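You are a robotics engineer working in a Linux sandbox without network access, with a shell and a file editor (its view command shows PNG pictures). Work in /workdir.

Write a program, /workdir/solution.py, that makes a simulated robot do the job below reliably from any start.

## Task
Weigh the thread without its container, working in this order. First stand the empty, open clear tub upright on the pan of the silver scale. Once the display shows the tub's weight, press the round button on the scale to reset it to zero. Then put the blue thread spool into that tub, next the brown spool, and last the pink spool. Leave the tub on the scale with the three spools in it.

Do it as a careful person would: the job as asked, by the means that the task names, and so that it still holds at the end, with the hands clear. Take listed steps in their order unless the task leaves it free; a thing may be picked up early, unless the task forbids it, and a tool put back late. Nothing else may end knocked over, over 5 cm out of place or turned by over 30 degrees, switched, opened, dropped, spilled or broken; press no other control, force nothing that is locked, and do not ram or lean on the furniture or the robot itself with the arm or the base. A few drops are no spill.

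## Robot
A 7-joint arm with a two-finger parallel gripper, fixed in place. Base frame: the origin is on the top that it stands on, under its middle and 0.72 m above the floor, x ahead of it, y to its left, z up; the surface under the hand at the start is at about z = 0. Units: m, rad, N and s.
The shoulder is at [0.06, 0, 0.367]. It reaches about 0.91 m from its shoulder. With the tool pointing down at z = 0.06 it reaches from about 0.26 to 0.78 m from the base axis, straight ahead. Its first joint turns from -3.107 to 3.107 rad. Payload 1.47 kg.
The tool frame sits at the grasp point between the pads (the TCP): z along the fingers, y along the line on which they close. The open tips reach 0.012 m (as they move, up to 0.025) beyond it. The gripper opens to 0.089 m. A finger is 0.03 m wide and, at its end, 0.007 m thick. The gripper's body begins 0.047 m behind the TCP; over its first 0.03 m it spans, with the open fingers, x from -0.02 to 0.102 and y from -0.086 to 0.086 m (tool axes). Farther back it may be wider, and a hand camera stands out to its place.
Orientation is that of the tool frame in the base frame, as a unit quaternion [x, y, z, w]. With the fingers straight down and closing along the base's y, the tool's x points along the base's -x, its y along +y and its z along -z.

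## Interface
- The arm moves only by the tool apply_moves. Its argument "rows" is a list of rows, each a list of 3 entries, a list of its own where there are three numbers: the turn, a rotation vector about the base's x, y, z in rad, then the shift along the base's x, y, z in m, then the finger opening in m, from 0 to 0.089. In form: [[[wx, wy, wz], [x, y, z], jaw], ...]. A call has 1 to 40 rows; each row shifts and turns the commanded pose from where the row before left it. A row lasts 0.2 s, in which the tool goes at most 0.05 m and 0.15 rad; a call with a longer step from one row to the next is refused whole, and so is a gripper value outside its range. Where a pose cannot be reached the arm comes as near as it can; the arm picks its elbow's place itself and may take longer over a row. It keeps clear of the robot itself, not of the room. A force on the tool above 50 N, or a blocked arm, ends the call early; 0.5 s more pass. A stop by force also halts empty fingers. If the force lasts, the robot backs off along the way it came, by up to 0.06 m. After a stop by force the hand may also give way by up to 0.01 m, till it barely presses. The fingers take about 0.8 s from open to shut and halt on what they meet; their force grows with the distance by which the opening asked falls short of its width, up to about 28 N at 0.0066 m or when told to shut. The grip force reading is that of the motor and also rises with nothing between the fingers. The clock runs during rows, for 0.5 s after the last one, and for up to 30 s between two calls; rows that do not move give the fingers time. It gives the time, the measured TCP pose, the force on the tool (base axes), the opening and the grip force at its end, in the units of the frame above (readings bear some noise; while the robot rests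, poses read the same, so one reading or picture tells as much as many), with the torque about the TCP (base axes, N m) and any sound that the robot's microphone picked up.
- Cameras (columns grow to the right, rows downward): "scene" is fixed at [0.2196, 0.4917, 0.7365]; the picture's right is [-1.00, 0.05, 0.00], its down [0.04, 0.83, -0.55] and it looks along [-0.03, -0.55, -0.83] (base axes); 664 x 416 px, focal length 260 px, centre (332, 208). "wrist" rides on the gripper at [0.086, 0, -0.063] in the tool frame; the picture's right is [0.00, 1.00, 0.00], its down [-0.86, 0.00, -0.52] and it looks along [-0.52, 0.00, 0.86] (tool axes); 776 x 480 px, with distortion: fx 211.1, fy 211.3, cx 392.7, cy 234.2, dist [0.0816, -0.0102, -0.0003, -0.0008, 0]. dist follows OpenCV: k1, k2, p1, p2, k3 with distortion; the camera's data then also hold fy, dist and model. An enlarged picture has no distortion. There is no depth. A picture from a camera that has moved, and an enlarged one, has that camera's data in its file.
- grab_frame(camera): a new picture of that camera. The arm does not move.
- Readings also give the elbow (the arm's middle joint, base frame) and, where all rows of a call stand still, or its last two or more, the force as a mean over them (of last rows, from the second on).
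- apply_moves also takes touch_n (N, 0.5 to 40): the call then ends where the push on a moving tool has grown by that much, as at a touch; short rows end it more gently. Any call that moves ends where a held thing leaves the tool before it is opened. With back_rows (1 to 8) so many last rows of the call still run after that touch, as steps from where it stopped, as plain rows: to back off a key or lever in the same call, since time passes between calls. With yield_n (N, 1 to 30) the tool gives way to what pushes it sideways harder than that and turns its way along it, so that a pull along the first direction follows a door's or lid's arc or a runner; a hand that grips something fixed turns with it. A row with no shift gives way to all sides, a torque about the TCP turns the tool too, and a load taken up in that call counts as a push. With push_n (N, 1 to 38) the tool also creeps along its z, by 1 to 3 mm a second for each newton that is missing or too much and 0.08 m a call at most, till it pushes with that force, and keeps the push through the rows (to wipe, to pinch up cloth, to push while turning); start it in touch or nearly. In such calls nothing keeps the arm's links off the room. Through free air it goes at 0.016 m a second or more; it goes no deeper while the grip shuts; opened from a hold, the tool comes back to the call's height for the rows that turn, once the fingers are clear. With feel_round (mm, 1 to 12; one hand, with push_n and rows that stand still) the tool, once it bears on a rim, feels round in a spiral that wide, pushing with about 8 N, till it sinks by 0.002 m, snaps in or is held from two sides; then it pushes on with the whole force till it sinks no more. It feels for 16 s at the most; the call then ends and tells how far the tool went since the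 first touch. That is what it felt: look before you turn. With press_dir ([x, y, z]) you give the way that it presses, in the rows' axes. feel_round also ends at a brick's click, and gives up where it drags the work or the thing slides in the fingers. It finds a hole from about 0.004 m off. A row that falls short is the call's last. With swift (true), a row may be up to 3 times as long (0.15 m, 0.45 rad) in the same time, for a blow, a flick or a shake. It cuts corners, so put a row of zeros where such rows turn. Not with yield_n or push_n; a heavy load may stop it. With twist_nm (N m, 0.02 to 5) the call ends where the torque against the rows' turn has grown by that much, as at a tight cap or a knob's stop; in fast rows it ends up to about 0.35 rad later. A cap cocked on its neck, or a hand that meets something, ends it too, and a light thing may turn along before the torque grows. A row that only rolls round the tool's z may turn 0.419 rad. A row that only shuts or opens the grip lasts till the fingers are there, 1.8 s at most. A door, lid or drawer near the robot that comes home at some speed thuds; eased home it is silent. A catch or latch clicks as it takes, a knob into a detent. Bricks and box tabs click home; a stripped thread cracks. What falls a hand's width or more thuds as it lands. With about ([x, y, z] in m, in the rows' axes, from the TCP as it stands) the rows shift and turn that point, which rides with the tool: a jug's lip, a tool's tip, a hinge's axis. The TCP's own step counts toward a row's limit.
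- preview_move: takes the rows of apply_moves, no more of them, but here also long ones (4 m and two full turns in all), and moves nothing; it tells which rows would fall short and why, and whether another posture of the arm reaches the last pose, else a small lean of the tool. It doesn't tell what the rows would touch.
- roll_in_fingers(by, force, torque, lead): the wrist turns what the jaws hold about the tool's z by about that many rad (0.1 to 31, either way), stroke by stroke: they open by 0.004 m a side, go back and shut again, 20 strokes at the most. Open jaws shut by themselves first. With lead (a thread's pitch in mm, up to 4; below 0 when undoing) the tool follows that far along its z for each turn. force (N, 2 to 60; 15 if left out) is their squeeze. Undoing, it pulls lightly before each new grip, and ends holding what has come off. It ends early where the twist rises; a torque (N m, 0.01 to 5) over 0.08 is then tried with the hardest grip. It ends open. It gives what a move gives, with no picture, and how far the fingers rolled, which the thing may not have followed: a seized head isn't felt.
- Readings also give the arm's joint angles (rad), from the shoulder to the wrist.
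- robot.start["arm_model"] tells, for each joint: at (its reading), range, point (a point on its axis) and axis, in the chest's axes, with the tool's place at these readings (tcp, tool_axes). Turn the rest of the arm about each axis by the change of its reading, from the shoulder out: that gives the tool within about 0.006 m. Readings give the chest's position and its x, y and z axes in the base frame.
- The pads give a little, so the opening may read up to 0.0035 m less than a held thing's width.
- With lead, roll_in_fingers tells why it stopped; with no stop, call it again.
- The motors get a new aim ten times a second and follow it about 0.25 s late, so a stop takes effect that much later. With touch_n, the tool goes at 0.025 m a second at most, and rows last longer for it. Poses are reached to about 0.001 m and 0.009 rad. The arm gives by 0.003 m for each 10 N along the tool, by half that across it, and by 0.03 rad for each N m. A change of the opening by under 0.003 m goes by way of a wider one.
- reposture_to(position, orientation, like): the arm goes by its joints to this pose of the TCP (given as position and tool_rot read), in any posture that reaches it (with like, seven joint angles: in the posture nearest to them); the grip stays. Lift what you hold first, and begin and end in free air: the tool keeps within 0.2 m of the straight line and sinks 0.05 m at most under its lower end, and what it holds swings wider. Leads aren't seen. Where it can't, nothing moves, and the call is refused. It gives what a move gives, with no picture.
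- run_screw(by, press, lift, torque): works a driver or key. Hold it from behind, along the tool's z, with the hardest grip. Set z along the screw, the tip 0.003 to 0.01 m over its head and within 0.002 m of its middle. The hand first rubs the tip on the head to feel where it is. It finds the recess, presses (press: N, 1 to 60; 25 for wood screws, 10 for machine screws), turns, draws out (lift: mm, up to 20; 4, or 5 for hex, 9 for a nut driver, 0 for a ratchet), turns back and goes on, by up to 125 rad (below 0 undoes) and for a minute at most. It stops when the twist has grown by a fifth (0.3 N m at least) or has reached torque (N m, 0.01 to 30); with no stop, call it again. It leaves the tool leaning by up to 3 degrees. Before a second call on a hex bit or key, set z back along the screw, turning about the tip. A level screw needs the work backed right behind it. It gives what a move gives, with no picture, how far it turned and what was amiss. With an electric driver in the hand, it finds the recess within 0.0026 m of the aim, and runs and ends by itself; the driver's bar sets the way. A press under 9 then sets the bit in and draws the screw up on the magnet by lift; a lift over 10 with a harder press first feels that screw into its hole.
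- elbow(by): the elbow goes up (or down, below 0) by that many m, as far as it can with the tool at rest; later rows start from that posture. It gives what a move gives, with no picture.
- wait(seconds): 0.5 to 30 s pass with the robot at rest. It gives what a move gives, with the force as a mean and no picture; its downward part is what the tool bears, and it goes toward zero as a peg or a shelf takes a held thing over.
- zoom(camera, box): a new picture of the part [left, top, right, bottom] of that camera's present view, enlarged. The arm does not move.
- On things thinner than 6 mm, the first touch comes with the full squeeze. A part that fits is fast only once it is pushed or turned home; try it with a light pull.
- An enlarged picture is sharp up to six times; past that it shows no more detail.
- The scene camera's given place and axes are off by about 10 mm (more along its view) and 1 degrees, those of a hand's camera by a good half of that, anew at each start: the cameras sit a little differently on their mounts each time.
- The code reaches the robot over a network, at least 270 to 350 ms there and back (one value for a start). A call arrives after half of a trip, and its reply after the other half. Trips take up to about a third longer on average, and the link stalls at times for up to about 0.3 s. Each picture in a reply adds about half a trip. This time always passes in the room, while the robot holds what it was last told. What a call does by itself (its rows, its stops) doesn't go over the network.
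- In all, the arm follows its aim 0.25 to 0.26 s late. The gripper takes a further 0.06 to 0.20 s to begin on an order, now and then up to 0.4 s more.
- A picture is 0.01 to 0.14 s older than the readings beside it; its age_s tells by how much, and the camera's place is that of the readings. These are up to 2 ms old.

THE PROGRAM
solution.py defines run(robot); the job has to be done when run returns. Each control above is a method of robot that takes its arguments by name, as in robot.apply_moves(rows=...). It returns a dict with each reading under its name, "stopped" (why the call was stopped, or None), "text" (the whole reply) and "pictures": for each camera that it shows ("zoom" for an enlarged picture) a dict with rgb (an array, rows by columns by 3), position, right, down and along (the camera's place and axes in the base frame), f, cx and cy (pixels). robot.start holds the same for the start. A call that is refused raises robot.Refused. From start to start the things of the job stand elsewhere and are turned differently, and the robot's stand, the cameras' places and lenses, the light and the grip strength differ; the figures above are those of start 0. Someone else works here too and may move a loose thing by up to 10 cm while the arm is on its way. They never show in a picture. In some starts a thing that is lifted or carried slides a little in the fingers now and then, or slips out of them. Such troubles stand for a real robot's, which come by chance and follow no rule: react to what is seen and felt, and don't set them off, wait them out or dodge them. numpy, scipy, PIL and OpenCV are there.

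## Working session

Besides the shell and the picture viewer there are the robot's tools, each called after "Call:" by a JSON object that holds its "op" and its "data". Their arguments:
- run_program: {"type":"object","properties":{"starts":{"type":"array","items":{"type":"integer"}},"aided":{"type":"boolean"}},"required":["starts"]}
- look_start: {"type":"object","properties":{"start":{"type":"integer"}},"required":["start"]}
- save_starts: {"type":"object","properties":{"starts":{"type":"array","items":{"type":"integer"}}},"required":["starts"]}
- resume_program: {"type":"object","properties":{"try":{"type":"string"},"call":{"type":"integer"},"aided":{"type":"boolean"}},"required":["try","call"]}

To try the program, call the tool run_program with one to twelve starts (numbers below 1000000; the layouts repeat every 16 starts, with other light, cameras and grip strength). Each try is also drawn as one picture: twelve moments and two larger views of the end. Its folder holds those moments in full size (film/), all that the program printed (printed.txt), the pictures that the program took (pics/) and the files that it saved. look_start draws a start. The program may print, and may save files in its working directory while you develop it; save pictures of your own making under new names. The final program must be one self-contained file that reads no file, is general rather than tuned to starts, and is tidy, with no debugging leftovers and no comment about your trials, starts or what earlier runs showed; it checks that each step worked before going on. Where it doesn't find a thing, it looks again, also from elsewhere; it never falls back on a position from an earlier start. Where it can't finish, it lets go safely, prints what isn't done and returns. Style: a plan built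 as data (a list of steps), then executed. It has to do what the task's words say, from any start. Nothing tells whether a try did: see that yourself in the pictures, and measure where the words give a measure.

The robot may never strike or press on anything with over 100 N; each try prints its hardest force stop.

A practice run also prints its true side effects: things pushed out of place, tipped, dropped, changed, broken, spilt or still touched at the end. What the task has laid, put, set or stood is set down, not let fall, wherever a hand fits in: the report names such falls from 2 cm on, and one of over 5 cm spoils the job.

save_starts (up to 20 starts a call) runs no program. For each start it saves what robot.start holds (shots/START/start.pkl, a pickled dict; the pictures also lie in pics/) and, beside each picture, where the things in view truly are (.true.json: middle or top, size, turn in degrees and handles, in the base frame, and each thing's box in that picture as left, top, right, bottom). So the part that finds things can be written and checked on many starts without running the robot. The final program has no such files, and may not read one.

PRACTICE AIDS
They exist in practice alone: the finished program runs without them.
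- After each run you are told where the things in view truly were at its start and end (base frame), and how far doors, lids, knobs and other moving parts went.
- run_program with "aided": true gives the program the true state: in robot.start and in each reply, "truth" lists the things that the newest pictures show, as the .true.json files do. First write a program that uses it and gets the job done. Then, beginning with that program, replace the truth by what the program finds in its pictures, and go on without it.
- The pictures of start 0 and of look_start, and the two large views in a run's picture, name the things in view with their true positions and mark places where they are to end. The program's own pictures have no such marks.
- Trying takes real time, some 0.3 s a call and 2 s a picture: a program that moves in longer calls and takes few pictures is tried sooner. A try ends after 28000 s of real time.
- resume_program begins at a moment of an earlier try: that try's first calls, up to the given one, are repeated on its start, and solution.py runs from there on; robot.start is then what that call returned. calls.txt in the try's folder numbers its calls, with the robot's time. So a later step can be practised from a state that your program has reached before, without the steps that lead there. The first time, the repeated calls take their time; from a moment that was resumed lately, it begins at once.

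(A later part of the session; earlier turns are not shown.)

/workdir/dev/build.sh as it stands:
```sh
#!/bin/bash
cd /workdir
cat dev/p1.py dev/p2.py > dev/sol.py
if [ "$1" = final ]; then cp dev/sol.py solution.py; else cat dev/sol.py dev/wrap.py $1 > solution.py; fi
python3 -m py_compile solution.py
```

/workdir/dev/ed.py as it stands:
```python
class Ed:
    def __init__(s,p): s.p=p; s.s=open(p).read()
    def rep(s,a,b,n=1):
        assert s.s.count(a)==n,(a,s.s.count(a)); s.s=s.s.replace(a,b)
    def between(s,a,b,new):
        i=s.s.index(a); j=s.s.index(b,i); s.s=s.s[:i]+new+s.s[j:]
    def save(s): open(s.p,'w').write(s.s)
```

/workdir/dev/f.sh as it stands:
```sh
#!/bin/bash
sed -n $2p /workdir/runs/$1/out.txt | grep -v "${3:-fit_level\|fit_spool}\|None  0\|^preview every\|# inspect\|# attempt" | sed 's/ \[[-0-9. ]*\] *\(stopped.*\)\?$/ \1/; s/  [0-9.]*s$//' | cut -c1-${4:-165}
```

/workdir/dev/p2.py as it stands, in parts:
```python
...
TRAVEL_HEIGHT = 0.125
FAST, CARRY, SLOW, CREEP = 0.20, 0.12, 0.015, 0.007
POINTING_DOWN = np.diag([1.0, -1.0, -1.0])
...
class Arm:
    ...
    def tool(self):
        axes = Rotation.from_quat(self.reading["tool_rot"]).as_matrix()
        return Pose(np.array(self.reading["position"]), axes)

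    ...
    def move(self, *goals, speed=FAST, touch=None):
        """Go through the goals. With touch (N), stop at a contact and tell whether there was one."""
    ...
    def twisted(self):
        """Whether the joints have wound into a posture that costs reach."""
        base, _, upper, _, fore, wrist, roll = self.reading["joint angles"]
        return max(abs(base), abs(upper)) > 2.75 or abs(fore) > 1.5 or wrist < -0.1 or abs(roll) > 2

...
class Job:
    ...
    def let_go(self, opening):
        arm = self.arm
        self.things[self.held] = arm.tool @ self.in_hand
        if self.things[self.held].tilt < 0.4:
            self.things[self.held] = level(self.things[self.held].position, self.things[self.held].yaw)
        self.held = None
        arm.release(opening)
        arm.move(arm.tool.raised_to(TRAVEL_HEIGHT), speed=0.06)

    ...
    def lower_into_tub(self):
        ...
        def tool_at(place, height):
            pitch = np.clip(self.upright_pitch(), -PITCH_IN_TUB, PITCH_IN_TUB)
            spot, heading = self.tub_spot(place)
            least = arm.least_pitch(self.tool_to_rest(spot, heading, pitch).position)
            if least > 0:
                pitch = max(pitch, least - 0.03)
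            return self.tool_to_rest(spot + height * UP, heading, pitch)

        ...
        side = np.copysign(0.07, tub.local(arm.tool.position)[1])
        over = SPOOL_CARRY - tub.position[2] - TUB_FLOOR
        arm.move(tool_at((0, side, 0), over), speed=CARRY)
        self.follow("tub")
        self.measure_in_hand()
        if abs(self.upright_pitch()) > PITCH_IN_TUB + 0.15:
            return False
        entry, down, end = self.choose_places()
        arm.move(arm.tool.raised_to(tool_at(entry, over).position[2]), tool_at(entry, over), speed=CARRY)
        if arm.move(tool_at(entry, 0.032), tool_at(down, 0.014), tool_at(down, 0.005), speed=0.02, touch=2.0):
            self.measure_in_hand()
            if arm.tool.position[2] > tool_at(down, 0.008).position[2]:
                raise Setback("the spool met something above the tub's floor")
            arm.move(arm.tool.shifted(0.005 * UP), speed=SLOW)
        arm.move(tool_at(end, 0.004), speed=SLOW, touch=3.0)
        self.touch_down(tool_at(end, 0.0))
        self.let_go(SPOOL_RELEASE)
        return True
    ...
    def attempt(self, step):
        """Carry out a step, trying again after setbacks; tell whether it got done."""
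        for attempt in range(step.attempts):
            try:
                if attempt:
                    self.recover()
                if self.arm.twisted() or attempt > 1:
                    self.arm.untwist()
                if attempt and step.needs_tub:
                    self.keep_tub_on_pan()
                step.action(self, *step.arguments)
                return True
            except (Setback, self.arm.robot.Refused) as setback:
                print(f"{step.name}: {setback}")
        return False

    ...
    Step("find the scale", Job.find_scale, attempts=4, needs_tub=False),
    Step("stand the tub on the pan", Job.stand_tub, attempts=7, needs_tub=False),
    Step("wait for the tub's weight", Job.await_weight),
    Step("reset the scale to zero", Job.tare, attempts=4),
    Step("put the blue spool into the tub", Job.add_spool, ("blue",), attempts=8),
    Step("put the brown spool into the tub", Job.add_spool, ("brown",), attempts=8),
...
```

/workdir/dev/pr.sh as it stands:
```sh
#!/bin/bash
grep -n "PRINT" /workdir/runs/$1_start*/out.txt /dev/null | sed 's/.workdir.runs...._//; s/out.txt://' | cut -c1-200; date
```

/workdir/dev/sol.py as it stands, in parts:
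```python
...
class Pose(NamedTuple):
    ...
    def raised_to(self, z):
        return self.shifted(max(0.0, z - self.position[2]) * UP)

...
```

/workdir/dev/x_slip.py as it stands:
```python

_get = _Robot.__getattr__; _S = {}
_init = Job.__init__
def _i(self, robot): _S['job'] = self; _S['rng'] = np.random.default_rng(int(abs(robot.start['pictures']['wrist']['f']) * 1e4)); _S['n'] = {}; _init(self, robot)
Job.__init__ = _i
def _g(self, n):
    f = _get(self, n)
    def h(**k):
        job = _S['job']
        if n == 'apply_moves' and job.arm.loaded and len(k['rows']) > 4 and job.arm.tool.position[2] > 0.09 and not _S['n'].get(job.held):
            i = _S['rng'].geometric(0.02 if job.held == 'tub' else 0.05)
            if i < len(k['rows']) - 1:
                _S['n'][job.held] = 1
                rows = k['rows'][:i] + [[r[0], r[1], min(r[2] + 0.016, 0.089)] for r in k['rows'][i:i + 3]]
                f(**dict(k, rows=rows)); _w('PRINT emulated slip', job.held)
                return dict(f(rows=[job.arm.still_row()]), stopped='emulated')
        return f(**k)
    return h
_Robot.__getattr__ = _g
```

Call:
{"op": "run_program", "data": {"starts": [0,1,2,3], "aided": true}}

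```text
start 0: the program ran to its end; ended at 409 s after 214 calls; force stops 0; side effects: none; picture: runs/020_start0/film.png
truly, at the start (base frame, m): sorting tub middle [0.436, 0.106, 0.02], turned -54.0 degrees; scale pan top [0.333, 0.387, 0.018], turned 48.0 degrees; scale tare button middle [0.447, 0.358, 0.019], slid to -0.0 (shut 0.0, open 0.002); thread spool middle [0.61, 0.337, 0.022], turned 3.0 degrees; thread spool middle [0.62, 0.437, 0.022], turned 94.0 degrees; thread spool middle [0.494, 0.018, 0.022], turned 63.0 degrees; shirt button tub lid middle [0.255, 0.226, 0.039], turned 53.0 degrees; sorting tub lid middle [0.205, 0.113, 0.004], turned 129.0 degrees
truly, at the end (base frame, m): sorting tub middle [0.334, 0.387, 0.038], turned -36.0 degrees; scale pan top [0.333, 0.387, 0.018], turned 48.0 degrees; scale tare button middle [0.447, 0.358, 0.019], slid to -0.0 (shut 0.0, open 0.002); thread spool middle [0.315, 0.363, 0.042], turned 102.0 degrees; thread spool middle [0.335, 0.387, 0.042], turned 112.0 degrees; thread spool middle [0.352, 0.411, 0.042], turned 116.0 degrees; scale middle [0.347, 0.375, 0.009], turned 48.0 degrees; shirt button tub lid middle [0.255, 0.226, 0.039], turned 53.0 degrees; 11 mm shirt button middle [0.276, 0.225, 0.004], turned 94.0 degrees; shirt button tub middle [0.255, 0.226, 0.02], turned 53.0 degrees; 11 mm shirt button middle [0.263, 0.237, 0.004], turned 94.0 degrees; 11 mm shirt button middle [0.253, 0.248, 0.004], turned 135.0 degrees; 11 mm shirt button middle [0.265, 0.214, 0.004], turned 127.0 degrees; 11 mm shirt button middle [0.256, 0.225, 0.004], turned 111.0 degrees; 11 mm shirt button middle [0.242, 0.238, 0.004], turned 103.0 degrees; 11 mm shirt button middle [0.258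, 0.204, 0.004], turned 49.0 degrees
truly, parts that move: scale tare button slides from 0 (shut) to 2 (open) mm: -0 at the start, -0 to 1.5 on the way, -0 at the end

start 1: the program ran to its end; ended at 700 s after 371 calls; force stops 0; side effects: none; picture: runs/020_start1/film.png
truly, at the start (base frame, m): sorting tub middle [0.257, -0.129, 0.02], turned 47.0 degrees; scale pan top [0.333, 0.316, 0.018], turned 48.0 degrees; scale tare button middle [0.447, 0.287, 0.019], slid to -0.0 (shut 0.0, open 0.002); thread spool middle [0.533, 0.184, 0.022], turned 7.0 degrees; thread spool middle [0.581, 0.335, 0.022], turned 152.0 degrees; thread spool middle [0.397, 0.025, 0.022], turned -72.0 degrees; shirt button tub lid middle [0.255, 0.156, 0.039], turned 53.0 degrees; shirt button tub middle [0.255, 0.156, 0.02], turned 53.0 degrees; sorting tub lid middle [0.205, 0.042, 0.004], turned 129.0 degrees; scale middle [0.347, 0.304, 0.009], turned 48.0 degrees
truly, at the end (base frame, m): sorting tub middle [0.332, 0.316, 0.038], turned 139.0 degrees; scale pan top [0.333, 0.316, 0.018], turned 48.0 degrees; scale tare button middle [0.447, 0.287, 0.019], slid to -0.0 (shut 0.0, open 0.002); thread spool middle [0.31, 0.293, 0.042], turned -104.0 degrees; thread spool middle [0.329, 0.316, 0.042], turned -87.0 degrees; thread spool middle [0.35, 0.341, 0.042], turned -32.0 degrees; scale middle [0.347, 0.304, 0.009], turned 48.0 degrees; shirt button tub lid middle [0.255, 0.156, 0.039], turned 53.0 degrees; 11 mm shirt button middle [0.276, 0.154, 0.004], turned 94.0 degrees; shirt button tub middle [0.255, 0.156, 0.02], turned 53.0 degrees; 11 mm shirt button middle [0.263, 0.166, 0.004], turned 94.0 degrees; 11 mm shirt button middle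 [0.253, 0.177, 0.004], turned 135.0 degrees; 11 mm shirt button middle [0.265, 0.144, 0.004], turned 127.0 degrees; 11 mm shirt button middle [0.256, 0.155, 0.004], turned 111.0 degrees; 11 mm shirt button middle [0.242, 0.167, 0.004], turned 103.0 degrees; 11 mm shirt button middle [0.258, 0.133, 0.004], turned 49.0 degrees
truly, parts that move: scale tare button slides from 0 (shut) to 2 (open) mm: -0 at the start, -0 to 1.4 on the way, -0 at the end

start 2: the program ran to its end; ended at 398 s after 214 calls; force stops 0; side effects: none; picture: runs/020_start2/film.png
truly, at the start (base frame, m): sorting tub middle [0.26, -0.288, 0.02], turned -68.0 degrees; scale pan top [0.333, 0.245, 0.018], turned 48.0 degrees; scale tare button middle [0.447, 0.217, 0.019], slid to -0.0 (shut 0.0, open 0.002); thread spool middle [0.431, 0.327, 0.022], turned 115.0 degrees; thread spool middle [0.655, 0.325, 0.022], turned 97.0 degrees; thread spool middle [0.43, 0.066, 0.022], turned -22.0 degrees; 20 mm spare flower button middle [0.097, 0.419, 0.159], turned 84.0 degrees; 20 mm spare flower button middle [0.113, 0.435, 0.159], turned 111.0 degrees; 15 mm spare button middle [0.175, 0.503, 0.232], turned 94.0 degrees; 15 mm spare button middle [0.15, 0.476, 0.159], turned 118.0 degrees; top left notions cabinet drawer middle [0.06, 0.456, 0.248], slid to 0.0 (shut 0.0, open 0.125); 20 mm spare flower button middle [0.095, 0.454, 0.159], turned 103.0 degrees; 15 mm spare button middle [0.162, 0.489, 0.159], turned 111.0 degrees; 15 mm spare button middle [0.177, 0.501, 0.159], turned 70.0 degrees; second left notions cabinet drawer middle [0.06, 0.456, 0.175], slid to 0.0 (shut 0.0, open 0.125); 20 mm spare domed button middle [0.097, 0.418, 0.086],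 turned 80.0 degrees
truly, at the end (base frame, m): sorting tub middle [0.333, 0.243, 0.038], turned -48.0 degrees; scale pan top [0.333, 0.245, 0.018], turned 48.0 degrees; scale tare button middle [0.447, 0.217, 0.019], slid to -0.0 (shut 0.0, open 0.002); thread spool middle [0.309, 0.225, 0.042], turned -165.0 degrees; thread spool middle [0.334, 0.243, 0.042], turned 101.0 degrees; thread spool middle [0.356, 0.262, 0.042], turned 8.0 degrees; scale middle [0.346, 0.233, 0.009], turned 48.0 degrees; shirt button tub lid middle [0.255, 0.085, 0.039], turned 53.0 degrees; 11 mm shirt button middle [0.276, 0.084, 0.004], turned 94.0 degrees; shirt button tub middle [0.255, 0.085, 0.02], turned 53.0 degrees; 11 mm shirt button middle [0.263, 0.095, 0.004], turned 94.0 degrees; 11 mm shirt button middle [0.253, 0.107, 0.004], turned 135.0 degrees; 11 mm shirt button middle [0.265, 0.073, 0.004], turned 127.0 degrees; 11 mm shirt button middle [0.256, 0.084, 0.004], turned 111.0 degrees; 11 mm shirt button middle [0.242, 0.097, 0.004], turned 103.0 degrees; 11 mm shirt button middle [0.258, 0.062, 0.004], turned 49.0 degrees
truly, parts that move: scale tare button slides from 0 (shut) to 2 (open) mm: -0 at the start, -0 to 1.4 on the way, -0 at the end; top left notions cabinet drawer slides from 0 (shut) to 125 (open) mm: 0 at the start, 0 to 0 on the way, 0 at the end; second left notions cabinet drawer slides from 0 (shut) to 125 (open) mm: 0 at the start, 0 to 0 on the way, 0 at the end

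start 3: the program ran to its end; ended at 430 s after 234 calls; force stops 0; side effects: none; picture: runs/020_start3/film.png
truly, at the start (base frame, m): sorting tub middle [0.24, -0.214, 0.02], turned -14.0 degrees; scale pan top [0.333, 0.245, 0.018], turned 48.0 degrees; scale tare button middle [0.447, 0.217, 0.019], slid to -0.0 (shut 0.0, open 0.002); thread spool middle [0.555, 0.17, 0.022], turned -126.0 degrees; thread spool middle [0.636, 0.229, 0.022], turned 54.0 degrees; thread spool middle [0.515, -0.05, 0.022], turned -79.0 degrees; shirt button tub lid middle [0.255, 0.085, 0.039], turned 53.0 degrees; 11 mm shirt button middle [0.276, 0.083, 0.004], turned 94.0 degrees; 11 mm shirt button middle [0.265, 0.073, 0.004], turned 127.0 degrees; sorting tub lid middle [0.205, -0.028, 0.004], turned 129.0 degrees; shirt button tub middle [0.255, 0.085, 0.02], turned 53.0 degrees; scale middle [0.347, 0.233, 0.009], turned 48.0 degrees
truly, at the end (base frame, m): sorting tub middle [0.333, 0.246, 0.038], turned 133.0 degrees; scale pan top [0.333, 0.245, 0.018], turned 48.0 degrees; scale tare button middle [0.447, 0.217, 0.019], slid to -0.0 (shut 0.0, open 0.002); thread spool middle [0.308, 0.227, 0.042], turned -177.0 degrees; thread spool middle [0.332, 0.245, 0.042], turned 74.0 degrees; thread spool middle [0.354, 0.267, 0.042], turned -30.0 degrees; scale middle [0.347, 0.233, 0.009], turned 48.0 degrees; shirt button tub lid middle [0.255, 0.085, 0.039], turned 53.0 degrees; 11 mm shirt button middle [0.276, 0.083, 0.004], turned 94.0 degrees; shirt button tub middle [0.255, 0.085, 0.02], turned 53.0 degrees; 11 mm shirt button middle [0.263, 0.095, 0.004], turned 94.0 degrees; 11 mm shirt button middle [0.253, 0.107, 0.004],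 turned 135.0 degrees; 11 mm shirt button middle [0.265, 0.073, 0.004], turned 127.0 degrees; 11 mm shirt button middle [0.256, 0.084, 0.004], turned 111.0 degrees; 11 mm shirt button middle [0.242, 0.097, 0.004], turned 103.0 degrees; 11 mm shirt button middle [0.258, 0.062, 0.004], turned 49.0 degrees
truly, parts that move: scale tare button slides from 0 (shut) to 2 (open) mm: -0 at the start, -0 to 1.4 on the way, -0 at the end; top second notions cabinet drawer slides from 0 (shut) to 125 (open) mm: 0 at the start, 0 to 0 on the way, 0 at the end; second second notions cabinet drawer slides from 0 (shut) to 125 (open) mm: 0 at the start, 0 to 0 on the way, 0 at the end
```

```bash
cd /workdir && bash dev/pr.sh 020
```

```text
start0/126:PRINT emulated slip blue
start0/128:PRINT put the blue spool into the tub: it slipped out of the fingers
start0/274:PRINT emulated slip brown
start0/276:PRINT put the brown spool into the tub: it slipped out of the fingers
start1/126:PRINT emulated slip blue
start1/128:PRINT put the blue spool into the tub: it slipped out of the fingers
start1/234:PRINT put the blue spool into the tub: it slipped out of the fingers
start1/292:PRINT put the blue spool into the tub: it slipped out of the fingers
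start1/372:PRINT put the brown spool into the tub: it slipped out of the fingers
start1/449:PRINT put the brown spool into the tub: it slipped out of the fingers
start1/492:PRINT put the brown spool into the tub: it slipped out of the fingers
start1/529:PRINT emulated slip brown
start1/531:PRINT put the brown spool into the tub: it slipped out of the fingers
start2/144:PRINT emulated slip blue
start2/146:PRINT put the blue spool into the tub: it slipped out of the fingers
start2/317:PRINT emulated slip brown
start2/319:PRINT put the brown spool into the tub: it slipped out of the fingers
start3/126:PRINT emulated slip blue
start3/128:PRINT put the blue spool into the tub: it slipped out of the fingers
start3/315:PRINT emulated slip brown
start3/317:PRINT put the brown spool into the tub: it slipped out of the fingers
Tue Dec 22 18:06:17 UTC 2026
```

```bash
cd /workdir && for s in 0 2 3; do echo == $s; grep "PRINT\|spool_grasp\|parking\|touch_down" runs/020_start$s/out.txt | sed 's/(<function.*0.052)//' | cut -c1-90 | sed 's/  [0-9.]*s$//' | tr '\n' ';' | sed 's/PRINT put[^;]*;//g'; echo; done; echo; grep -B2 "slipped out of the fingers$" runs/020_start1/out.txt | cut -c1-150; grep -n "spool_grasp\|parking\|measure_in" runs/020_start1/out.txt | sed 's/(<function.*0.052)//' | cut -c1-130
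```

```text
== 0
 # touch_down (<[0.3335 0.3872 0.0517] y54 t0>) -> -0.000; # spool_grasp (blue) -> (<[0.6098 0.3366 0.0434] y31 t0>, 0.052);PRINT emulated slip blue; # spool_grasp (blue) -> (<[0.5328 0.2489 0.0313] y63 t30>, 0.052); # parking_pose  -> <[0.5506 0.2504 0.0487] y119 t52>; # touch_down (<[0.5506 0.2504 0.0487] y119 t52>) -> -0.003; # spool_grasp (blue) -> (<[0.5474 0.2593 0.0434] y28 t0>, 0.052); # touch_down (<[0.314  0.3626 0.0647] y54 t2>) -> -0.002; # spool_grasp (brown) -> (<[0.6191 0.4361 0.0432] y38 t0>, 0.052);PRINT emulated slip brown; # spool_grasp (brown) -> (<[0.3416 0.3956 0.0634] y55 t0>, 0.036); # touch_down (<[0.3345 0.3856 0.0656] y55 t2>) -> -0.002; # spool_grasp (pink) -> (<[0.4935 0.0171 0.0433] y2 t0>, 0.052); # touch_down (<[0.3525 0.4113 0.0638] y55 t0>) -> -0.001;
== 2
 # touch_down (<[0.335  0.2435 0.0536] y41 t0>) -> 0.000; # spool_grasp (blue) -> (<[0.4324 0.3268 0.043 ] y41 t0>, 0.052);PRINT emulated slip blue; # spool_grasp (blue) -> (<[0.4847 0.3538 0.0375] y48 t30>, 0.052); # parking_pose  -> <[0.5949 0.2494 0.0468] y117 t49>; # touch_down (<[0.5949 0.2494 0.0468] y117 t49>) -> 0.001; # spool_grasp (blue) -> (<[0.5897 0.2633 0.0435] y26 t0>, 0.052); # touch_down (<[0.3099 0.224  0.0647] y41 t0>) -> -0.001; # spool_grasp (brown) -> (<[0.6568 0.3249 0.0437] y29 t0>, 0.052);PRINT emulated slip brown; # spool_grasp (brown) -> (<[0.3416 0.255  0.0636] y42 t0>, 0.036); # touch_down (<[0.3334 0.2436 0.0661] y41 t0>) -> -0.002; # spool_grasp (pink) -> (<[0.4311 0.0667 0.0436] y10 t0>, 0.052); # touch_down (<[0.3563 0.2625 0.0649] y40 t0>) -> -0.001;
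== 3
 # touch_down (<[0.3325 0.2454 0.0522] y43 t0>) -> 0.000; # spool_grasp (blue) -> (<[0.5544 0.1701 0.0431] y19 t0>, 0.052);PRINT emulated slip blue; # spool_grasp (blue) -> (<[0.5537 0.2037 0.0276] y17 t0>, 0.052); # parking_pose  -> <[0.5258 0.0805 0.031 ] y-78 t0>; # touch_down (<[0.5258 0.0805 0.031 ] y-78 t0>) -> -0.003; # spool_grasp (blue) -> (<[0.5172 0.1092 0.0318] y102 t23>, 0.052); # parking_pose  -> <[0.4705 0.0516 0.0612] y7 t52>; # touch_down (<[0.4705 0.0516 0.0612] y7 t52>) -> -0.010; # spool_grasp (blue) -> (<[0.4847 0.0528 0.0428] y7 t0>, 0.052); # touch_down (<[0.3088 0.2256 0.0657] y42 t0>) -> -0.001; # spool_grasp (brown) -> (<[0.6359 0.2289 0.043 ] y22 t0>, 0.052);PRINT emulated slip brown; # spool_grasp (brown) -> (<[0.3386 0.254  0.0628] y42 t0>, 0.036); # touch_down (<[0.3309 0.2447 0.0656] y42 t1>) -> -0.002; # spool_grasp (pink) -> (<[ 0.5137 -0.0496  0.0431] y-6 t0>, 0.052); # touch_down (<[0.3546 0.2663 0.0637] y43 t0>) -> -0.002;

PRINT emulated slip blue
apply 140.6 1  [0.4493, 0.2398, 0.1238] [37. -0.  0.] 0.0188 0.1 [ 0.6  0.3 -0.1  2.3  0.1  0.5 -0.1]  
PRINT put the blue spool into the tub: it slipped out of the fingers
--
apply 229.7 6  [0.5244, 0.1251, 0.1227] [15. -0. -0.] 0.0277 27.8 [ 0.2  0.4  0.   2.2 -0.   0.6  0. ]  
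apply 232.2 11  [0.4219, 0.2425, 0.1238] [41. -0.  0.] 0.0191 0.0 [ 0.4  0.3  0.2  2.4 -0.1  0.5 -0. ] stopped in row 9: the held thing left the tool;
PRINT put the blue spool into the tub: it slipped out of the fingers
--
apply 277.5 2  [0.5361, 0.1054, 0.0306] [-60. -30.   0.] 0.0276 27.4 [ 0.1  0.8 -0.   1.9  0.7  0.9  0.6]  
apply 280.2 6  [0.5343, 0.1055, 0.1093] [-60. -30.   0.] 0.0193 0.1 [ 0.1  0.6 -0.1  1.9  0.6  1.   0.7] stopped in row 6: the held thing left the too
PRINT put the blue spool into the tub: it slipped out of the fingers
--
apply 363.5 2  [0.5806, 0.3359, 0.0431] [32.  0. -0.] 0.0273 27.5 [ 0.5  0.9  0.1  1.5 -0.2  0.7  0.1]  
apply 365.9 6  [0.5803, 0.3362, 0.1228] [32.  0. -0.] 0.0192 0.0 [ 0.5  0.8  0.1  1.6 -0.1  0.8  0.1] stopped in row 6: the held thing left the tool; 
PRINT put the brown spool into the tub: it slipped out of the fingers
--
apply 450.7 6  [0.5161, 0.1154, 0.1247] [14.  0.  0.] 0.0271 27.7 [ 0.1  0.4  0.1  2.2 -0.1  0.5  0.1]  
apply 453.4 12  [0.4162, 0.2459, 0.1216] [41.  0. -0.] 0.0191 0.3 [ 0.3  0.3  0.3  2.4 -0.2  0.5  0. ] stopped in row 10: the held thing left the tool
PRINT put the brown spool into the tub: it slipped out of the fingers
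--
apply 488.5 2  [0.4779, 0.1823, 0.0451] [24. -0.  0.] 0.0274 27.1 [ 0.3  0.6  0.1  2.3 -0.2  0.3  0.1]  
apply 491.1 6  [0.4774, 0.1827, 0.1243] [24. -0.  0.] 0.0192 0.0 [ 0.2  0.3  0.2  2.3 -0.1  0.5  0.1] stopped in row 6: the held thing left the tool; 
PRINT put the brown spool into the tub: it slipped out of the fingers
--
PRINT emulated slip brown
apply 530.7 1  [0.3827, 0.271, 0.123] [49.  0.  0.] 0.0191 0.1 [ 0.3  0.3  0.3  2.4 -0.2  0.5 -0. ]  
PRINT put the brown spool into the tub: it slipped out of the fingers
115: # spool_grasp (blue) -> (<[0.5321 0.1839 0.0437] y21 t0>, 0.052)  0.1s
187: # spool_grasp (blue) -> (<[0.5995 0.134  0.033 ] y-36 t30>, 0.052)  0.0s
202: # measure_in_hand () -> None <[-0.03    0.0016  0.043 ] y-21 t57>ERR [-14.9   8.6  -2.5] tilt 90 0.3s
204: # parking_pose  -> <[0.5137 0.1036 0.0727] y59 t52>  0.0s
223: # spool_grasp (blue) -> (<[0.5251 0.1256 0.0433] y15 t0>, 0.052)  0.1s
282: # spool_grasp (blue) -> (<[0.5351 0.1057 0.0325] y-60 t30>, 0.052)  0.0s
316: # spool_grasp (blue) -> (<[0.532  0.1124 0.0437] y13 t0>, 0.052)  0.1s
333: # measure_in_hand () -> None <[-0.     -0.0001  0.0229] y15 t0>ERR [-0.8  0.4 -0.1] tilt 1 0.3s
362: # spool_grasp (brown) -> (<[0.5803 0.3349 0.0434] y33 t0>, 0.052)  0.1s
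403: # spool_grasp (brown) -> (<[0.5816 0.3461 0.032 ] y-110 t30>, 0.052)  0.0s
417: # measure_in_hand () -> None <[-0.0147  0.0006  0.0309] y-62 t60>ERR [ 0.7  4.6 -2.3] tilt 90 0.3s
419: # parking_pose  -> <[0.508  0.1129 0.0538] y14 t52>  0.0s
438: # spool_grasp (brown) -> (<[0.5153 0.1149 0.0436] y14 t0>, 0.052)  0.1s
482: # spool_grasp (brown) -> (<[0.4769 0.1829 0.0434] y24 t0>, 0.052)  0.1s
518: # spool_grasp (brown) -> (<[0.4766 0.1805 0.0434] y23 t0>, 0.052)  0.1s
590: # spool_grasp (brown) -> (<[0.4048 0.2683 0.0507] y-73 t30>, 0.036)  0.0s
604: # measure_in_hand () -> None <[-0.0095 -0.0003  0.0268] y-0 t60>ERR [-0.1 -1.5  0.5] tilt 90 0.3s
606: # parking_pose  -> <[0.527  0.1012 0.0472] y104 t52>  0.0s
621: # spool_grasp (brown) -> (<[0.5221 0.1115 0.0434] y14 t0>, 0.052)  0.1s
638: # measure_in_hand () -> None <[-0.0004  0.0004  0.0227] y17 t0>ERR [-0.1 -0.8 -0.5] tilt 0 0.3s
669: # spool_grasp (pink) -> (<[0.3961 0.0253 0.0436] y4 t0>, 0.052)  0.1s
686: # measure_in_hand () -> None <[-0.0021 -0.0005  0.0291] y1 t0>ERR [-1.3 -0.5 -1.3] tilt 0 0.3s
```

```bash
cd /workdir && cat > /tmp/e.py <<'EOF'
from ed import Ed
e=Ed('dev/p2.py')
e.rep('''        arm.move(arm.tool.raised_to(tool_at(entry, over).position[2]), tool_at(entry, over), speed=CARRY)
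''','''        arm.move(tool_at((entry[0], side, entry[2]), over), tool_at((entry[0], side / 2, entry[2]), 0.051),
                 tool_at(entry, 0.047), speed=GENTLE)
''')
e.rep('FAST, CARRY, SLOW, CREEP = 0.20, 0.12, 0.015, 0.007','FAST, CARRY, GENTLE, SLOW, CREEP = 0.20, 0.12, 0.06, 0.015, 0.007')
e.rep('speed=0.06)','speed=GENTLE)')
e.rep('attempts=8)','attempts=16)',3)
e.rep('attempts=7,','attempts=12,')
e.rep('if self.arm.twisted() or attempt > 1:','if self.arm.twisted() or attempt % 3 == 2:')
e.save()
EOF
PYTHONPATH=dev python3 /tmp/e.py; sed -i "s/int(abs(robot.start\['pictures'\]\['wrist'\]\['f'\]) \* 1e4)/int(robot.start['pictures']['wrist']['rgb'].sum())/; s/0.02 if job.held/0.03 if job.held/" dev/x_slip.py; bash dev/build.sh dev/x_slip.py
```

```text
(no output)
```

Call:
{"op": "run_program", "data": {"starts": [4,5,6,7,8,9], "aided": true}}

```text
start 4: the program ran to its end; ended at 386 s after 210 calls; force stops 0; side effects: none; picture: runs/021_start4/film.png
truly, at the start (base frame, m): sorting tub middle [0.47, -0.203, 0.02], turned 116.0 degrees; scale pan top [0.333, 0.245, 0.018], turned 48.0 degrees; scale tare button middle [0.447, 0.217, 0.019], slid to -0.0 (shut 0.0, open 0.002); thread spool middle [0.615, 0.191, 0.022], turned -171.0 degrees; thread spool middle [0.661, 0.281, 0.022], turned -152.0 degrees; thread spool middle [0.416, -0.091, 0.022], turned 34.0 degrees; scale middle [0.347, 0.233, 0.009], turned 48.0 degrees; top second notions cabinet drawer middle [0.129, 0.524, 0.248], slid to 0.0 (shut 0.0, open 0.125); top left notions cabinet drawer middle [0.06, 0.456, 0.248], slid to 0.0 (shut 0.0, open 0.125); top third notions cabinet drawer middle [0.197, 0.593, 0.248], slid to 0.0 (shut 0.0, open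 0.125); second second notions cabinet drawer middle [0.129, 0.524, 0.175], slid to 0.0 (shut 0.0, open 0.125); shirt button tub lid middle [0.255, 0.085, 0.039], turned 53.0 degrees; yellow lid middle [0.495, 0.424, 0.004], turned 49.0 degrees; 18 mm spare button middle [0.287, 0.612, 0.159], turned 133.0 degrees; second left notions cabinet drawer middle [0.06, 0.456, 0.175], slid to 0.0 (shut 0.0, open 0.125); 15 mm spare button middle [0.218, 0.547, 0.086], turned 115.0 degrees
truly, at the end (base frame, m): sorting tub middle [0.332, 0.246, 0.038], turned 131.0 degrees; scale pan top [0.333, 0.245, 0.018], turned 48.0 degrees; scale tare button middle [0.447, 0.217, 0.019], slid to -0.0 (shut 0.0, open 0.002); thread spool middle [0.308, 0.226, 0.042], turned -148.0 degrees; thread spool middle [0.329, 0.245, 0.042], turned -130.0 degrees; thread spool middle [0.355, 0.266, 0.042], turned 97.0 degrees; scale middle [0.347, 0.233, 0.009], turned 48.0 degrees; shirt button tub lid middle [0.255, 0.085, 0.039], turned 53.0 degrees; 11 mm shirt button middle [0.276, 0.083, 0.004], turned 94.0 degrees; shirt button tub middle [0.255, 0.085, 0.02], turned 53.0 degrees; 11 mm shirt button middle [0.263, 0.095, 0.004], turned 94.0 degrees; 11 mm shirt button middle [0.253, 0.107, 0.004], turned 135.0 degrees; 11 mm shirt button middle [0.265, 0.073, 0.004], turned 127.0 degrees; 11 mm shirt button middle [0.256, 0.084, 0.004], turned 111.0 degrees; 11 mm shirt button middle [0.242, 0.097, 0.004], turned 103.0 degrees; 11 mm shirt button middle [0.258, 0.062, 0.004], turned 49.0 degrees
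truly, parts that move: scale tare button slides from 0 (shut) to 2 (open) mm: -0 at the start, -0 to 1.4 on the way, -0 at the end; top second notions cabinet drawer slides from 0 (shut) to 125 (open) mm: 0 at the start, 0 to 0 on the way, 0 at the end; top left notions cabinet drawer slides from 0 (shut) to 125 (open) mm: 0 at the start, 0 to 0 on the way, 0 at the end; top third notions cabinet drawer slides from 0 (shut) to 125 (open) mm: 0 at the start, 0 to 0 on the way, 0 at the end; second second notions cabinet drawer slides from 0 (shut) to 125 (open) mm: 0 at the start, 0 to 0 on the way, 0 at the end; second left notions cabinet drawer slides from 0 (shut) to 125 (open) mm: 0 at the start, 0 to 0 on the way, 0 at the end

start 5: the program ran to its end; ended at 503 s after 277 calls; force stops 0; side effects: none; picture: runs/021_start5/film.png
truly, at the start (base frame, m): sorting tub middle [0.424, -0.18, 0.02], turned 80.0 degrees; scale pan top [0.333, 0.245, 0.018], turned 48.0 degrees; scale tare button middle [0.447, 0.217, 0.019], slid to -0.0 (shut 0.0, open 0.002); thread spool middle [0.564, 0.281, 0.022], turned -74.0 degrees; thread spool middle [0.685, 0.315, 0.022], turned 180.0 degrees; thread spool middle [0.348, -0.048, 0.022], turned 177.0 degrees; scale middle [0.347, 0.233, 0.009], turned 48.0 degrees; yellow lid middle [0.495, 0.424, 0.004], turned 49.0 degrees; shirt button tub lid middle [0.255, 0.085, 0.039], turned 53.0 degrees; shirt button tub middle [0.255, 0.085, 0.02], turned 53.0 degrees; top second notions cabinet drawer middle [0.129, 0.524, 0.248], slid to 0.0 (shut 0.0, open 0.125)
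truly, at the end (base frame, m): sorting tub middle [0.333, 0.245, 0.038], turned 131.0 degrees; scale pan top [0.333, 0.245, 0.018], turned 48.0 degrees; scale tare button middle [0.447, 0.217, 0.019], slid to -0.0 (shut 0.0, open 0.002); thread spool middle [0.309, 0.225, 0.042], turned -58.0 degrees; thread spool middle [0.333, 0.244, 0.042], turned 109.0 degrees; thread spool middle [0.354, 0.266, 0.042], turned -26.0 degrees; scale middle [0.347, 0.233, 0.009], turned 48.0 degrees; shirt button tub lid middle [0.255, 0.085, 0.039], turned 53.0 degrees; 11 mm shirt button middle [0.276, 0.083, 0.004], turned 94.0 degrees; shirt button tub middle [0.255, 0.085, 0.02], turned 53.0 degrees; 11 mm shirt button middle [0.263, 0.095, 0.004], turned 94.0 degrees; 11 mm shirt button middle [0.253, 0.107, 0.004], turned 135.0 degrees; 11 mm shirt button middle [0.265, 0.073, 0.004], turned 127.0 degrees; 11 mm shirt button middle [0.256, 0.084, 0.004], turned 111.0 degrees; 11 mm shirt button middle [0.242, 0.097, 0.004], turned 103.0 degrees; 11 mm shirt button middle [0.258, 0.062, 0.004], turned 49.0 degrees
truly, parts that move: scale tare button slides from 0 (shut) to 2 (open) mm: -0 at the start, -0 to 1.5 on the way, -0 at the end; top second notions cabinet drawer slides from 0 (shut) to 125 (open) mm: 0 at the start, 0 to 0 on the way, 0 at the end; top third notions cabinet drawer slides from 0 (shut) to 125 (open) mm: 0 at the start, 0 to 0 on the way, 0 at the end; top right notions cabinet drawer slides from 0 (shut) to 125 (open) mm: 0 at the start, 0 to 0 on the way, 0 at the end; second third notions cabinet drawer slides from 0 (shut) to 125 (open) mm: 0 at the start, 0 to 0 on the way, 0 at the end; second second notions cabinet drawer slides from 0 (shut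) to 125 (open) mm: 0 at the start, 0 to 0 on the way, 0 at the end

start 6: the program ran to its end; ended at 389 s after 205 calls; force stops 0; side effects: none; picture: runs/021_start6/film.png
truly, at the start (base frame, m): sorting tub middle [0.433, -0.154, 0.02], turned -164.0 degrees; scale pan top [0.333, 0.245, 0.018], turned 48.0 degrees; scale tare button middle [0.447, 0.217, 0.019], slid to -0.0 (shut 0.0, open 0.002); thread spool middle [0.554, 0.197, 0.022], turned 135.0 degrees; thread spool middle [0.633, 0.265, 0.022], turned 28.0 degrees; thread spool middle [0.54, 0.118, 0.022], turned 156.0 degrees
truly, at the end (base frame, m): sorting tub middle [0.333, 0.243, 0.038], turned -49.0 degrees; scale pan top [0.333, 0.245, 0.018], turned 48.0 degrees; scale tare button middle [0.447, 0.217, 0.019], slid to -0.0 (shut 0.0, open 0.002); thread spool middle [0.309, 0.223, 0.042], turned 155.0 degrees; thread spool middle [0.331, 0.241, 0.042], turned 118.0 degrees; thread spool middle [0.356, 0.262, 0.042], turned -179.0 degrees; scale middle [0.347, 0.233, 0.009], turned 48.0 degrees; shirt button tub lid middle [0.255, 0.085, 0.039], turned 53.0 degrees; 11 mm shirt button middle [0.276, 0.083, 0.004], turned 94.0 degrees; shirt button tub middle [0.255, 0.085, 0.02], turned 53.0 degrees; 11 mm shirt button middle [0.263, 0.095, 0.004], turned 94.0 degrees; 11 mm shirt button middle [0.253, 0.107, 0.004], turned 135.0 degrees; 11 mm shirt button middle [0.265, 0.073, 0.004], turned 127.0 degrees; 11 mm shirt button middle [0.256, 0.084, 0.004], turned 111.0 degrees; 11 mm shirt button middle [0.242, 0.097, 0.004], turned 103.0 degrees; 11 mm shirt button middle [0.258, 0.062, 0.004], turned 49.0 degrees
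truly, parts that move: scale tare button slides from 0 (shut) to 2 (open) mm: -0 at the start, -0 to 1.4 on the way, -0 at the end; top third notions cabinet drawer slides from 0 (shut) to 125 (open) mm: 0 at the start, 0 to 0 on the way, 0 at the end

start 7: the program ran to its end; ended at 667 s after 344 calls; force stops 0; side effects: none; picture: runs/021_start7/film.png
truly, at the start (base frame, m): sorting tub middle [0.309, 0.084, 0.02], turned -55.0 degrees; scale pan top [0.709, 0.338, 0.018], turned 3.0 degrees; scale tare button middle [0.769, 0.237, 0.019], slid to -0.0 (shut 0.0, open 0.002); thread spool middle [0.82, 0.134, 0.022], turned -73.0 degrees; thread spool middle [0.896, 0.076, 0.022], turned -166.0 degrees; thread spool middle [0.634, 0.037, 0.022], turned 57.0 degrees
truly, at the end (base frame, m): sorting tub middle [0.697, 0.338, 0.038], turned -57.0 degrees; scale pan top [0.709, 0.338, 0.018], turned 3.0 degrees; scale tare button middle [0.769, 0.237, 0.019], slid to -0.0 (shut 0.0, open 0.002); thread spool middle [0.671, 0.321, 0.042], turned -50.0 degrees; thread spool middle [0.698, 0.337, 0.042], turned 149.0 degrees; thread spool middle [0.722, 0.354, 0.042], turned 147.0 degrees; scale middle [0.71, 0.32, 0.009], turned 3.0 degrees; shirt button tub lid middle [0.54, 0.281, 0.039], turned 8.0 degrees; 11 mm shirt button middle [0.554, 0.265, 0.004], turned 49.0 degrees; shirt button tub middle [0.54, 0.281, 0.02], turned 8.0 degrees; 11 mm shirt button middle [0.554, 0.282, 0.004], turned 49.0 degrees; 11 mm shirt button middle [0.554, 0.297, 0.004], turned 90.0 degrees; 11 mm shirt button middle [0.539, 0.265, 0.004], turned 82.0 degrees; 11 mm shirt button middle [0.541, 0.279, 0.004], turned 66.0 degrees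; 11 mm shirt button middle [0.539, 0.298, 0.004], turned 58.0 degrees; 11 mm shirt button middle [0.526, 0.263, 0.004], turned 4.0 degrees
truly, parts that move: scale tare button slides from 0 (shut) to 2 (open) mm: -0 at the start, -0 to 1.1 on the way, -0 at the end

start 8: the program ran to its end; ended at 412 s after 220 calls; force stops 0; side effects: none; picture: runs/021_start8/film.png
truly, at the start (base frame, m): sorting tub middle [0.28, -0.108, 0.02], turned -135.0 degrees; scale pan top [0.333, 0.316, 0.018], turned 48.0 degrees; scale tare button middle [0.447, 0.287, 0.019], slid to -0.0 (shut 0.0, open 0.002); thread spool middle [0.543, 0.263, 0.022], turned 108.0 degrees; thread spool middle [0.602, 0.285, 0.022], turned 22.0 degrees; thread spool middle [0.46, 0.12, 0.022], turned -153.0 degrees; shirt button tub lid middle [0.255, 0.156, 0.039], turned 53.0 degrees; 11 mm shirt button middle [0.276, 0.154, 0.004], turned 94.0 degrees; shirt button tub middle [0.255, 0.156, 0.02], turned 53.0 degrees; 11 mm shirt button middle [0.265, 0.144, 0.004], turned 127.0 degrees; 11 mm shirt button middle [0.258, 0.133, 0.004], turned 49.0 degrees; 11 mm shirt button middle [0.263, 0.166, 0.004], turned 94.0 degrees; 11 mm shirt button middle [0.256, 0.155, 0.004], turned 111.0 degrees; scale middle [0.347, 0.304, 0.009], turned 48.0 degrees; sorting tub lid middle [0.205, 0.042, 0.004], turned 129.0 degrees
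truly, at the end (base frame, m): sorting tub middle [0.336, 0.314, 0.038], turned -41.0 degrees; scale pan top [0.333, 0.316, 0.018], turned 48.0 degrees; scale tare button middle [0.447, 0.287, 0.019], slid to -0.0 (shut 0.0, open 0.002); thread spool middle [0.317, 0.289, 0.042], turned 132.0 degrees; thread spool middle [0.336, 0.313, 0.042], turned 46.0 degrees; thread spool middle [0.357, 0.337, 0.042], turned -116.0 degrees; scale middle [0.347, 0.304, 0.009], turned 48.0 degrees; shirt button tub lid middle [0.255, 0.156, 0.039], turned 53.0 degrees; 11 mm shirt button middle [0.276, 0.154, 0.004], turned 94.0 degrees; shirt button tub middle [0.255, 0.156, 0.02], turned 53.0 degrees; 11 mm shirt button middle [0.263, 0.166, 0.004], turned 94.0 degrees; 11 mm shirt button middle [0.253, 0.177, 0.004], turned 135.0 degrees; 11 mm shirt button middle [0.265, 0.144, 0.004], turned 127.0 degrees; 11 mm shirt button middle [0.256, 0.155, 0.004], turned 111.0 degrees; 11 mm shirt button middle [0.242, 0.167, 0.004], turned 103.0 degrees; 11 mm shirt button middle [0.258, 0.133, 0.004], turned 49.0 degrees
truly, parts that move: scale tare button slides from 0 (shut) to 2 (open) mm: -0 at the start, -0 to 1.4 on the way, -0 at the end

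start 9: the program ran to its end; ended at 423 s after 225 calls; force stops 0; side effects: none; picture: runs/021_start9/film.png
truly, at the start (base frame, m): sorting tub middle [0.491, -0.12, 0.02], turned -56.0 degrees; scale pan top [0.333, 0.316, 0.018], turned 48.0 degrees; scale tare button middle [0.447, 0.287, 0.019], slid to -0.0 (shut 0.0, open 0.002); thread spool middle [0.598, 0.293, 0.022], turned 168.0 degrees; thread spool middle [0.651, 0.418, 0.022], turned -59.0 degrees; thread spool middle [0.53, 0.165, 0.022], turned 2.0 degrees; shirt button tub lid middle [0.255, 0.156, 0.039], turned 53.0 degrees; 11 mm shirt button middle [0.276, 0.154, 0.004], turned 94.0 degrees; shirt button tub middle [0.255, 0.156, 0.02], turned 53.0 degrees; sorting tub lid middle [0.205, 0.042, 0.004], turned 129.0 degrees; scale middle [0.347, 0.304, 0.009], turned 48.0 degrees
truly, at the end (base frame, m): sorting tub middle [0.308, 0.327, 0.038], turned -66.0 degrees; scale pan top [0.333, 0.316, 0.018], turned 48.0 degrees; scale tare button middle [0.447, 0.287, 0.019], slid to -0.0 (shut 0.0, open 0.002); thread spool middle [0.282, 0.315, 0.042], turned 177.0 degrees; thread spool middle [0.31, 0.327, 0.042], turned -73.0 degrees; thread spool middle [0.336, 0.339, 0.042], turned 14.0 degrees; scale middle [0.347, 0.304, 0.009], turned 48.0 degrees; shirt button tub lid middle [0.255, 0.156, 0.039], turned 53.0 degrees; 11 mm shirt button middle [0.276, 0.154, 0.004], turned 94.0 degrees; shirt button tub middle [0.255, 0.156, 0.02], turned 53.0 degrees; 11 mm shirt button middle [0.253, 0.177, 0.004], turned 135.0 degrees; 11 mm shirt button middle [0.265, 0.144, 0.004], turned 127.0 degrees; 11 mm shirt button middle [0.256, 0.155, 0.004], turned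 111.0 degrees; 11 mm shirt button middle [0.242, 0.167, 0.004], turned 103.0 degrees; 11 mm shirt button middle [0.258, 0.133, 0.004], turned 49.0 degrees; 11 mm shirt button middle [0.244, 0.147, 0.004], turned 45.0 degrees
truly, parts that move: scale tare button slides from 0 (shut) to 2 (open) mm: -0 at the start, -0 to 1.4 on the way, -0 at the end; third right notions cabinet drawer slides from 0 (shut) to 125 (open) mm: 0 at the start, 0 to 0 on the way, 0 at the end; second right notions cabinet drawer slides from 0 (shut) to 125 (open) mm: 0 at the start, 0 to 0 on the way, 0 at the end
```

```bash
cd /workdir && bash dev/pr.sh 021 | sed 's/PRINT //; s/put the //; s/ spool into the tub//'
```

```text
start4/81:emulated slip tub
start4/83:stand the tub on the pan: it slipped out of the fingers
start4/171:emulated slip blue
start4/215:emulated slip brown
start4/217:brown: it slipped out of the fingers
start4/312:emulated slip pink
start4/314:pink: emulated
start5/74:emulated slip tub
start5/76:stand the tub on the pan: it slipped out of the fingers
start5/183:emulated slip blue
start5/220:brown: something is no longer where it was
start5/272:emulated slip brown
start5/274:brown: it slipped out of the fingers
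start5/323:brown: the hand met something on its way down
start5/372:brown: the hand met something on its way down
start5/412:brown: the hand met something on its way down
start5/518:emulated slip pink
start5/520:pink: it slipped out of the fingers
start6/74:emulated slip tub
start6/76:stand the tub on the pan: it slipped out of the fingers
start6/202:emulated slip brown
start6/204:brown: it slipped out of the fingers
start6/306:emulated slip pink
start6/308:pink: emulated
start7/94:emulated slip tub
start7/96:stand the tub on the pan: it slipped out of the fingers
start7/230:emulated slip brown
start7/233:brown: it slipped out of the fingers
start7/300:brown: it slipped out of the fingers
start7/361:brown: it slipped out of the fingers
start7/465:brown: something is no longer where it was
start7/569:emulated slip pink
start7/571:pink: it slipped out of the fingers
start8/75:emulated slip tub
start8/77:stand the tub on the pan: it slipped out of the fingers
start8/165:emulated slip blue
start8/167:blue: it slipped out of the fingers
start8/253:brown: it slipped out of the fingers
start8/339:emulated slip pink
start8/341:pink: it slipped out of the fingers
start9/68:stand the tub on the pan: something is no longer where it was
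start9/158:emulated slip blue
start9/160:blue: it slipped out of the fingers
start9/251:blue: it slipped out of the fingers
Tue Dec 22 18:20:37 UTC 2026
```

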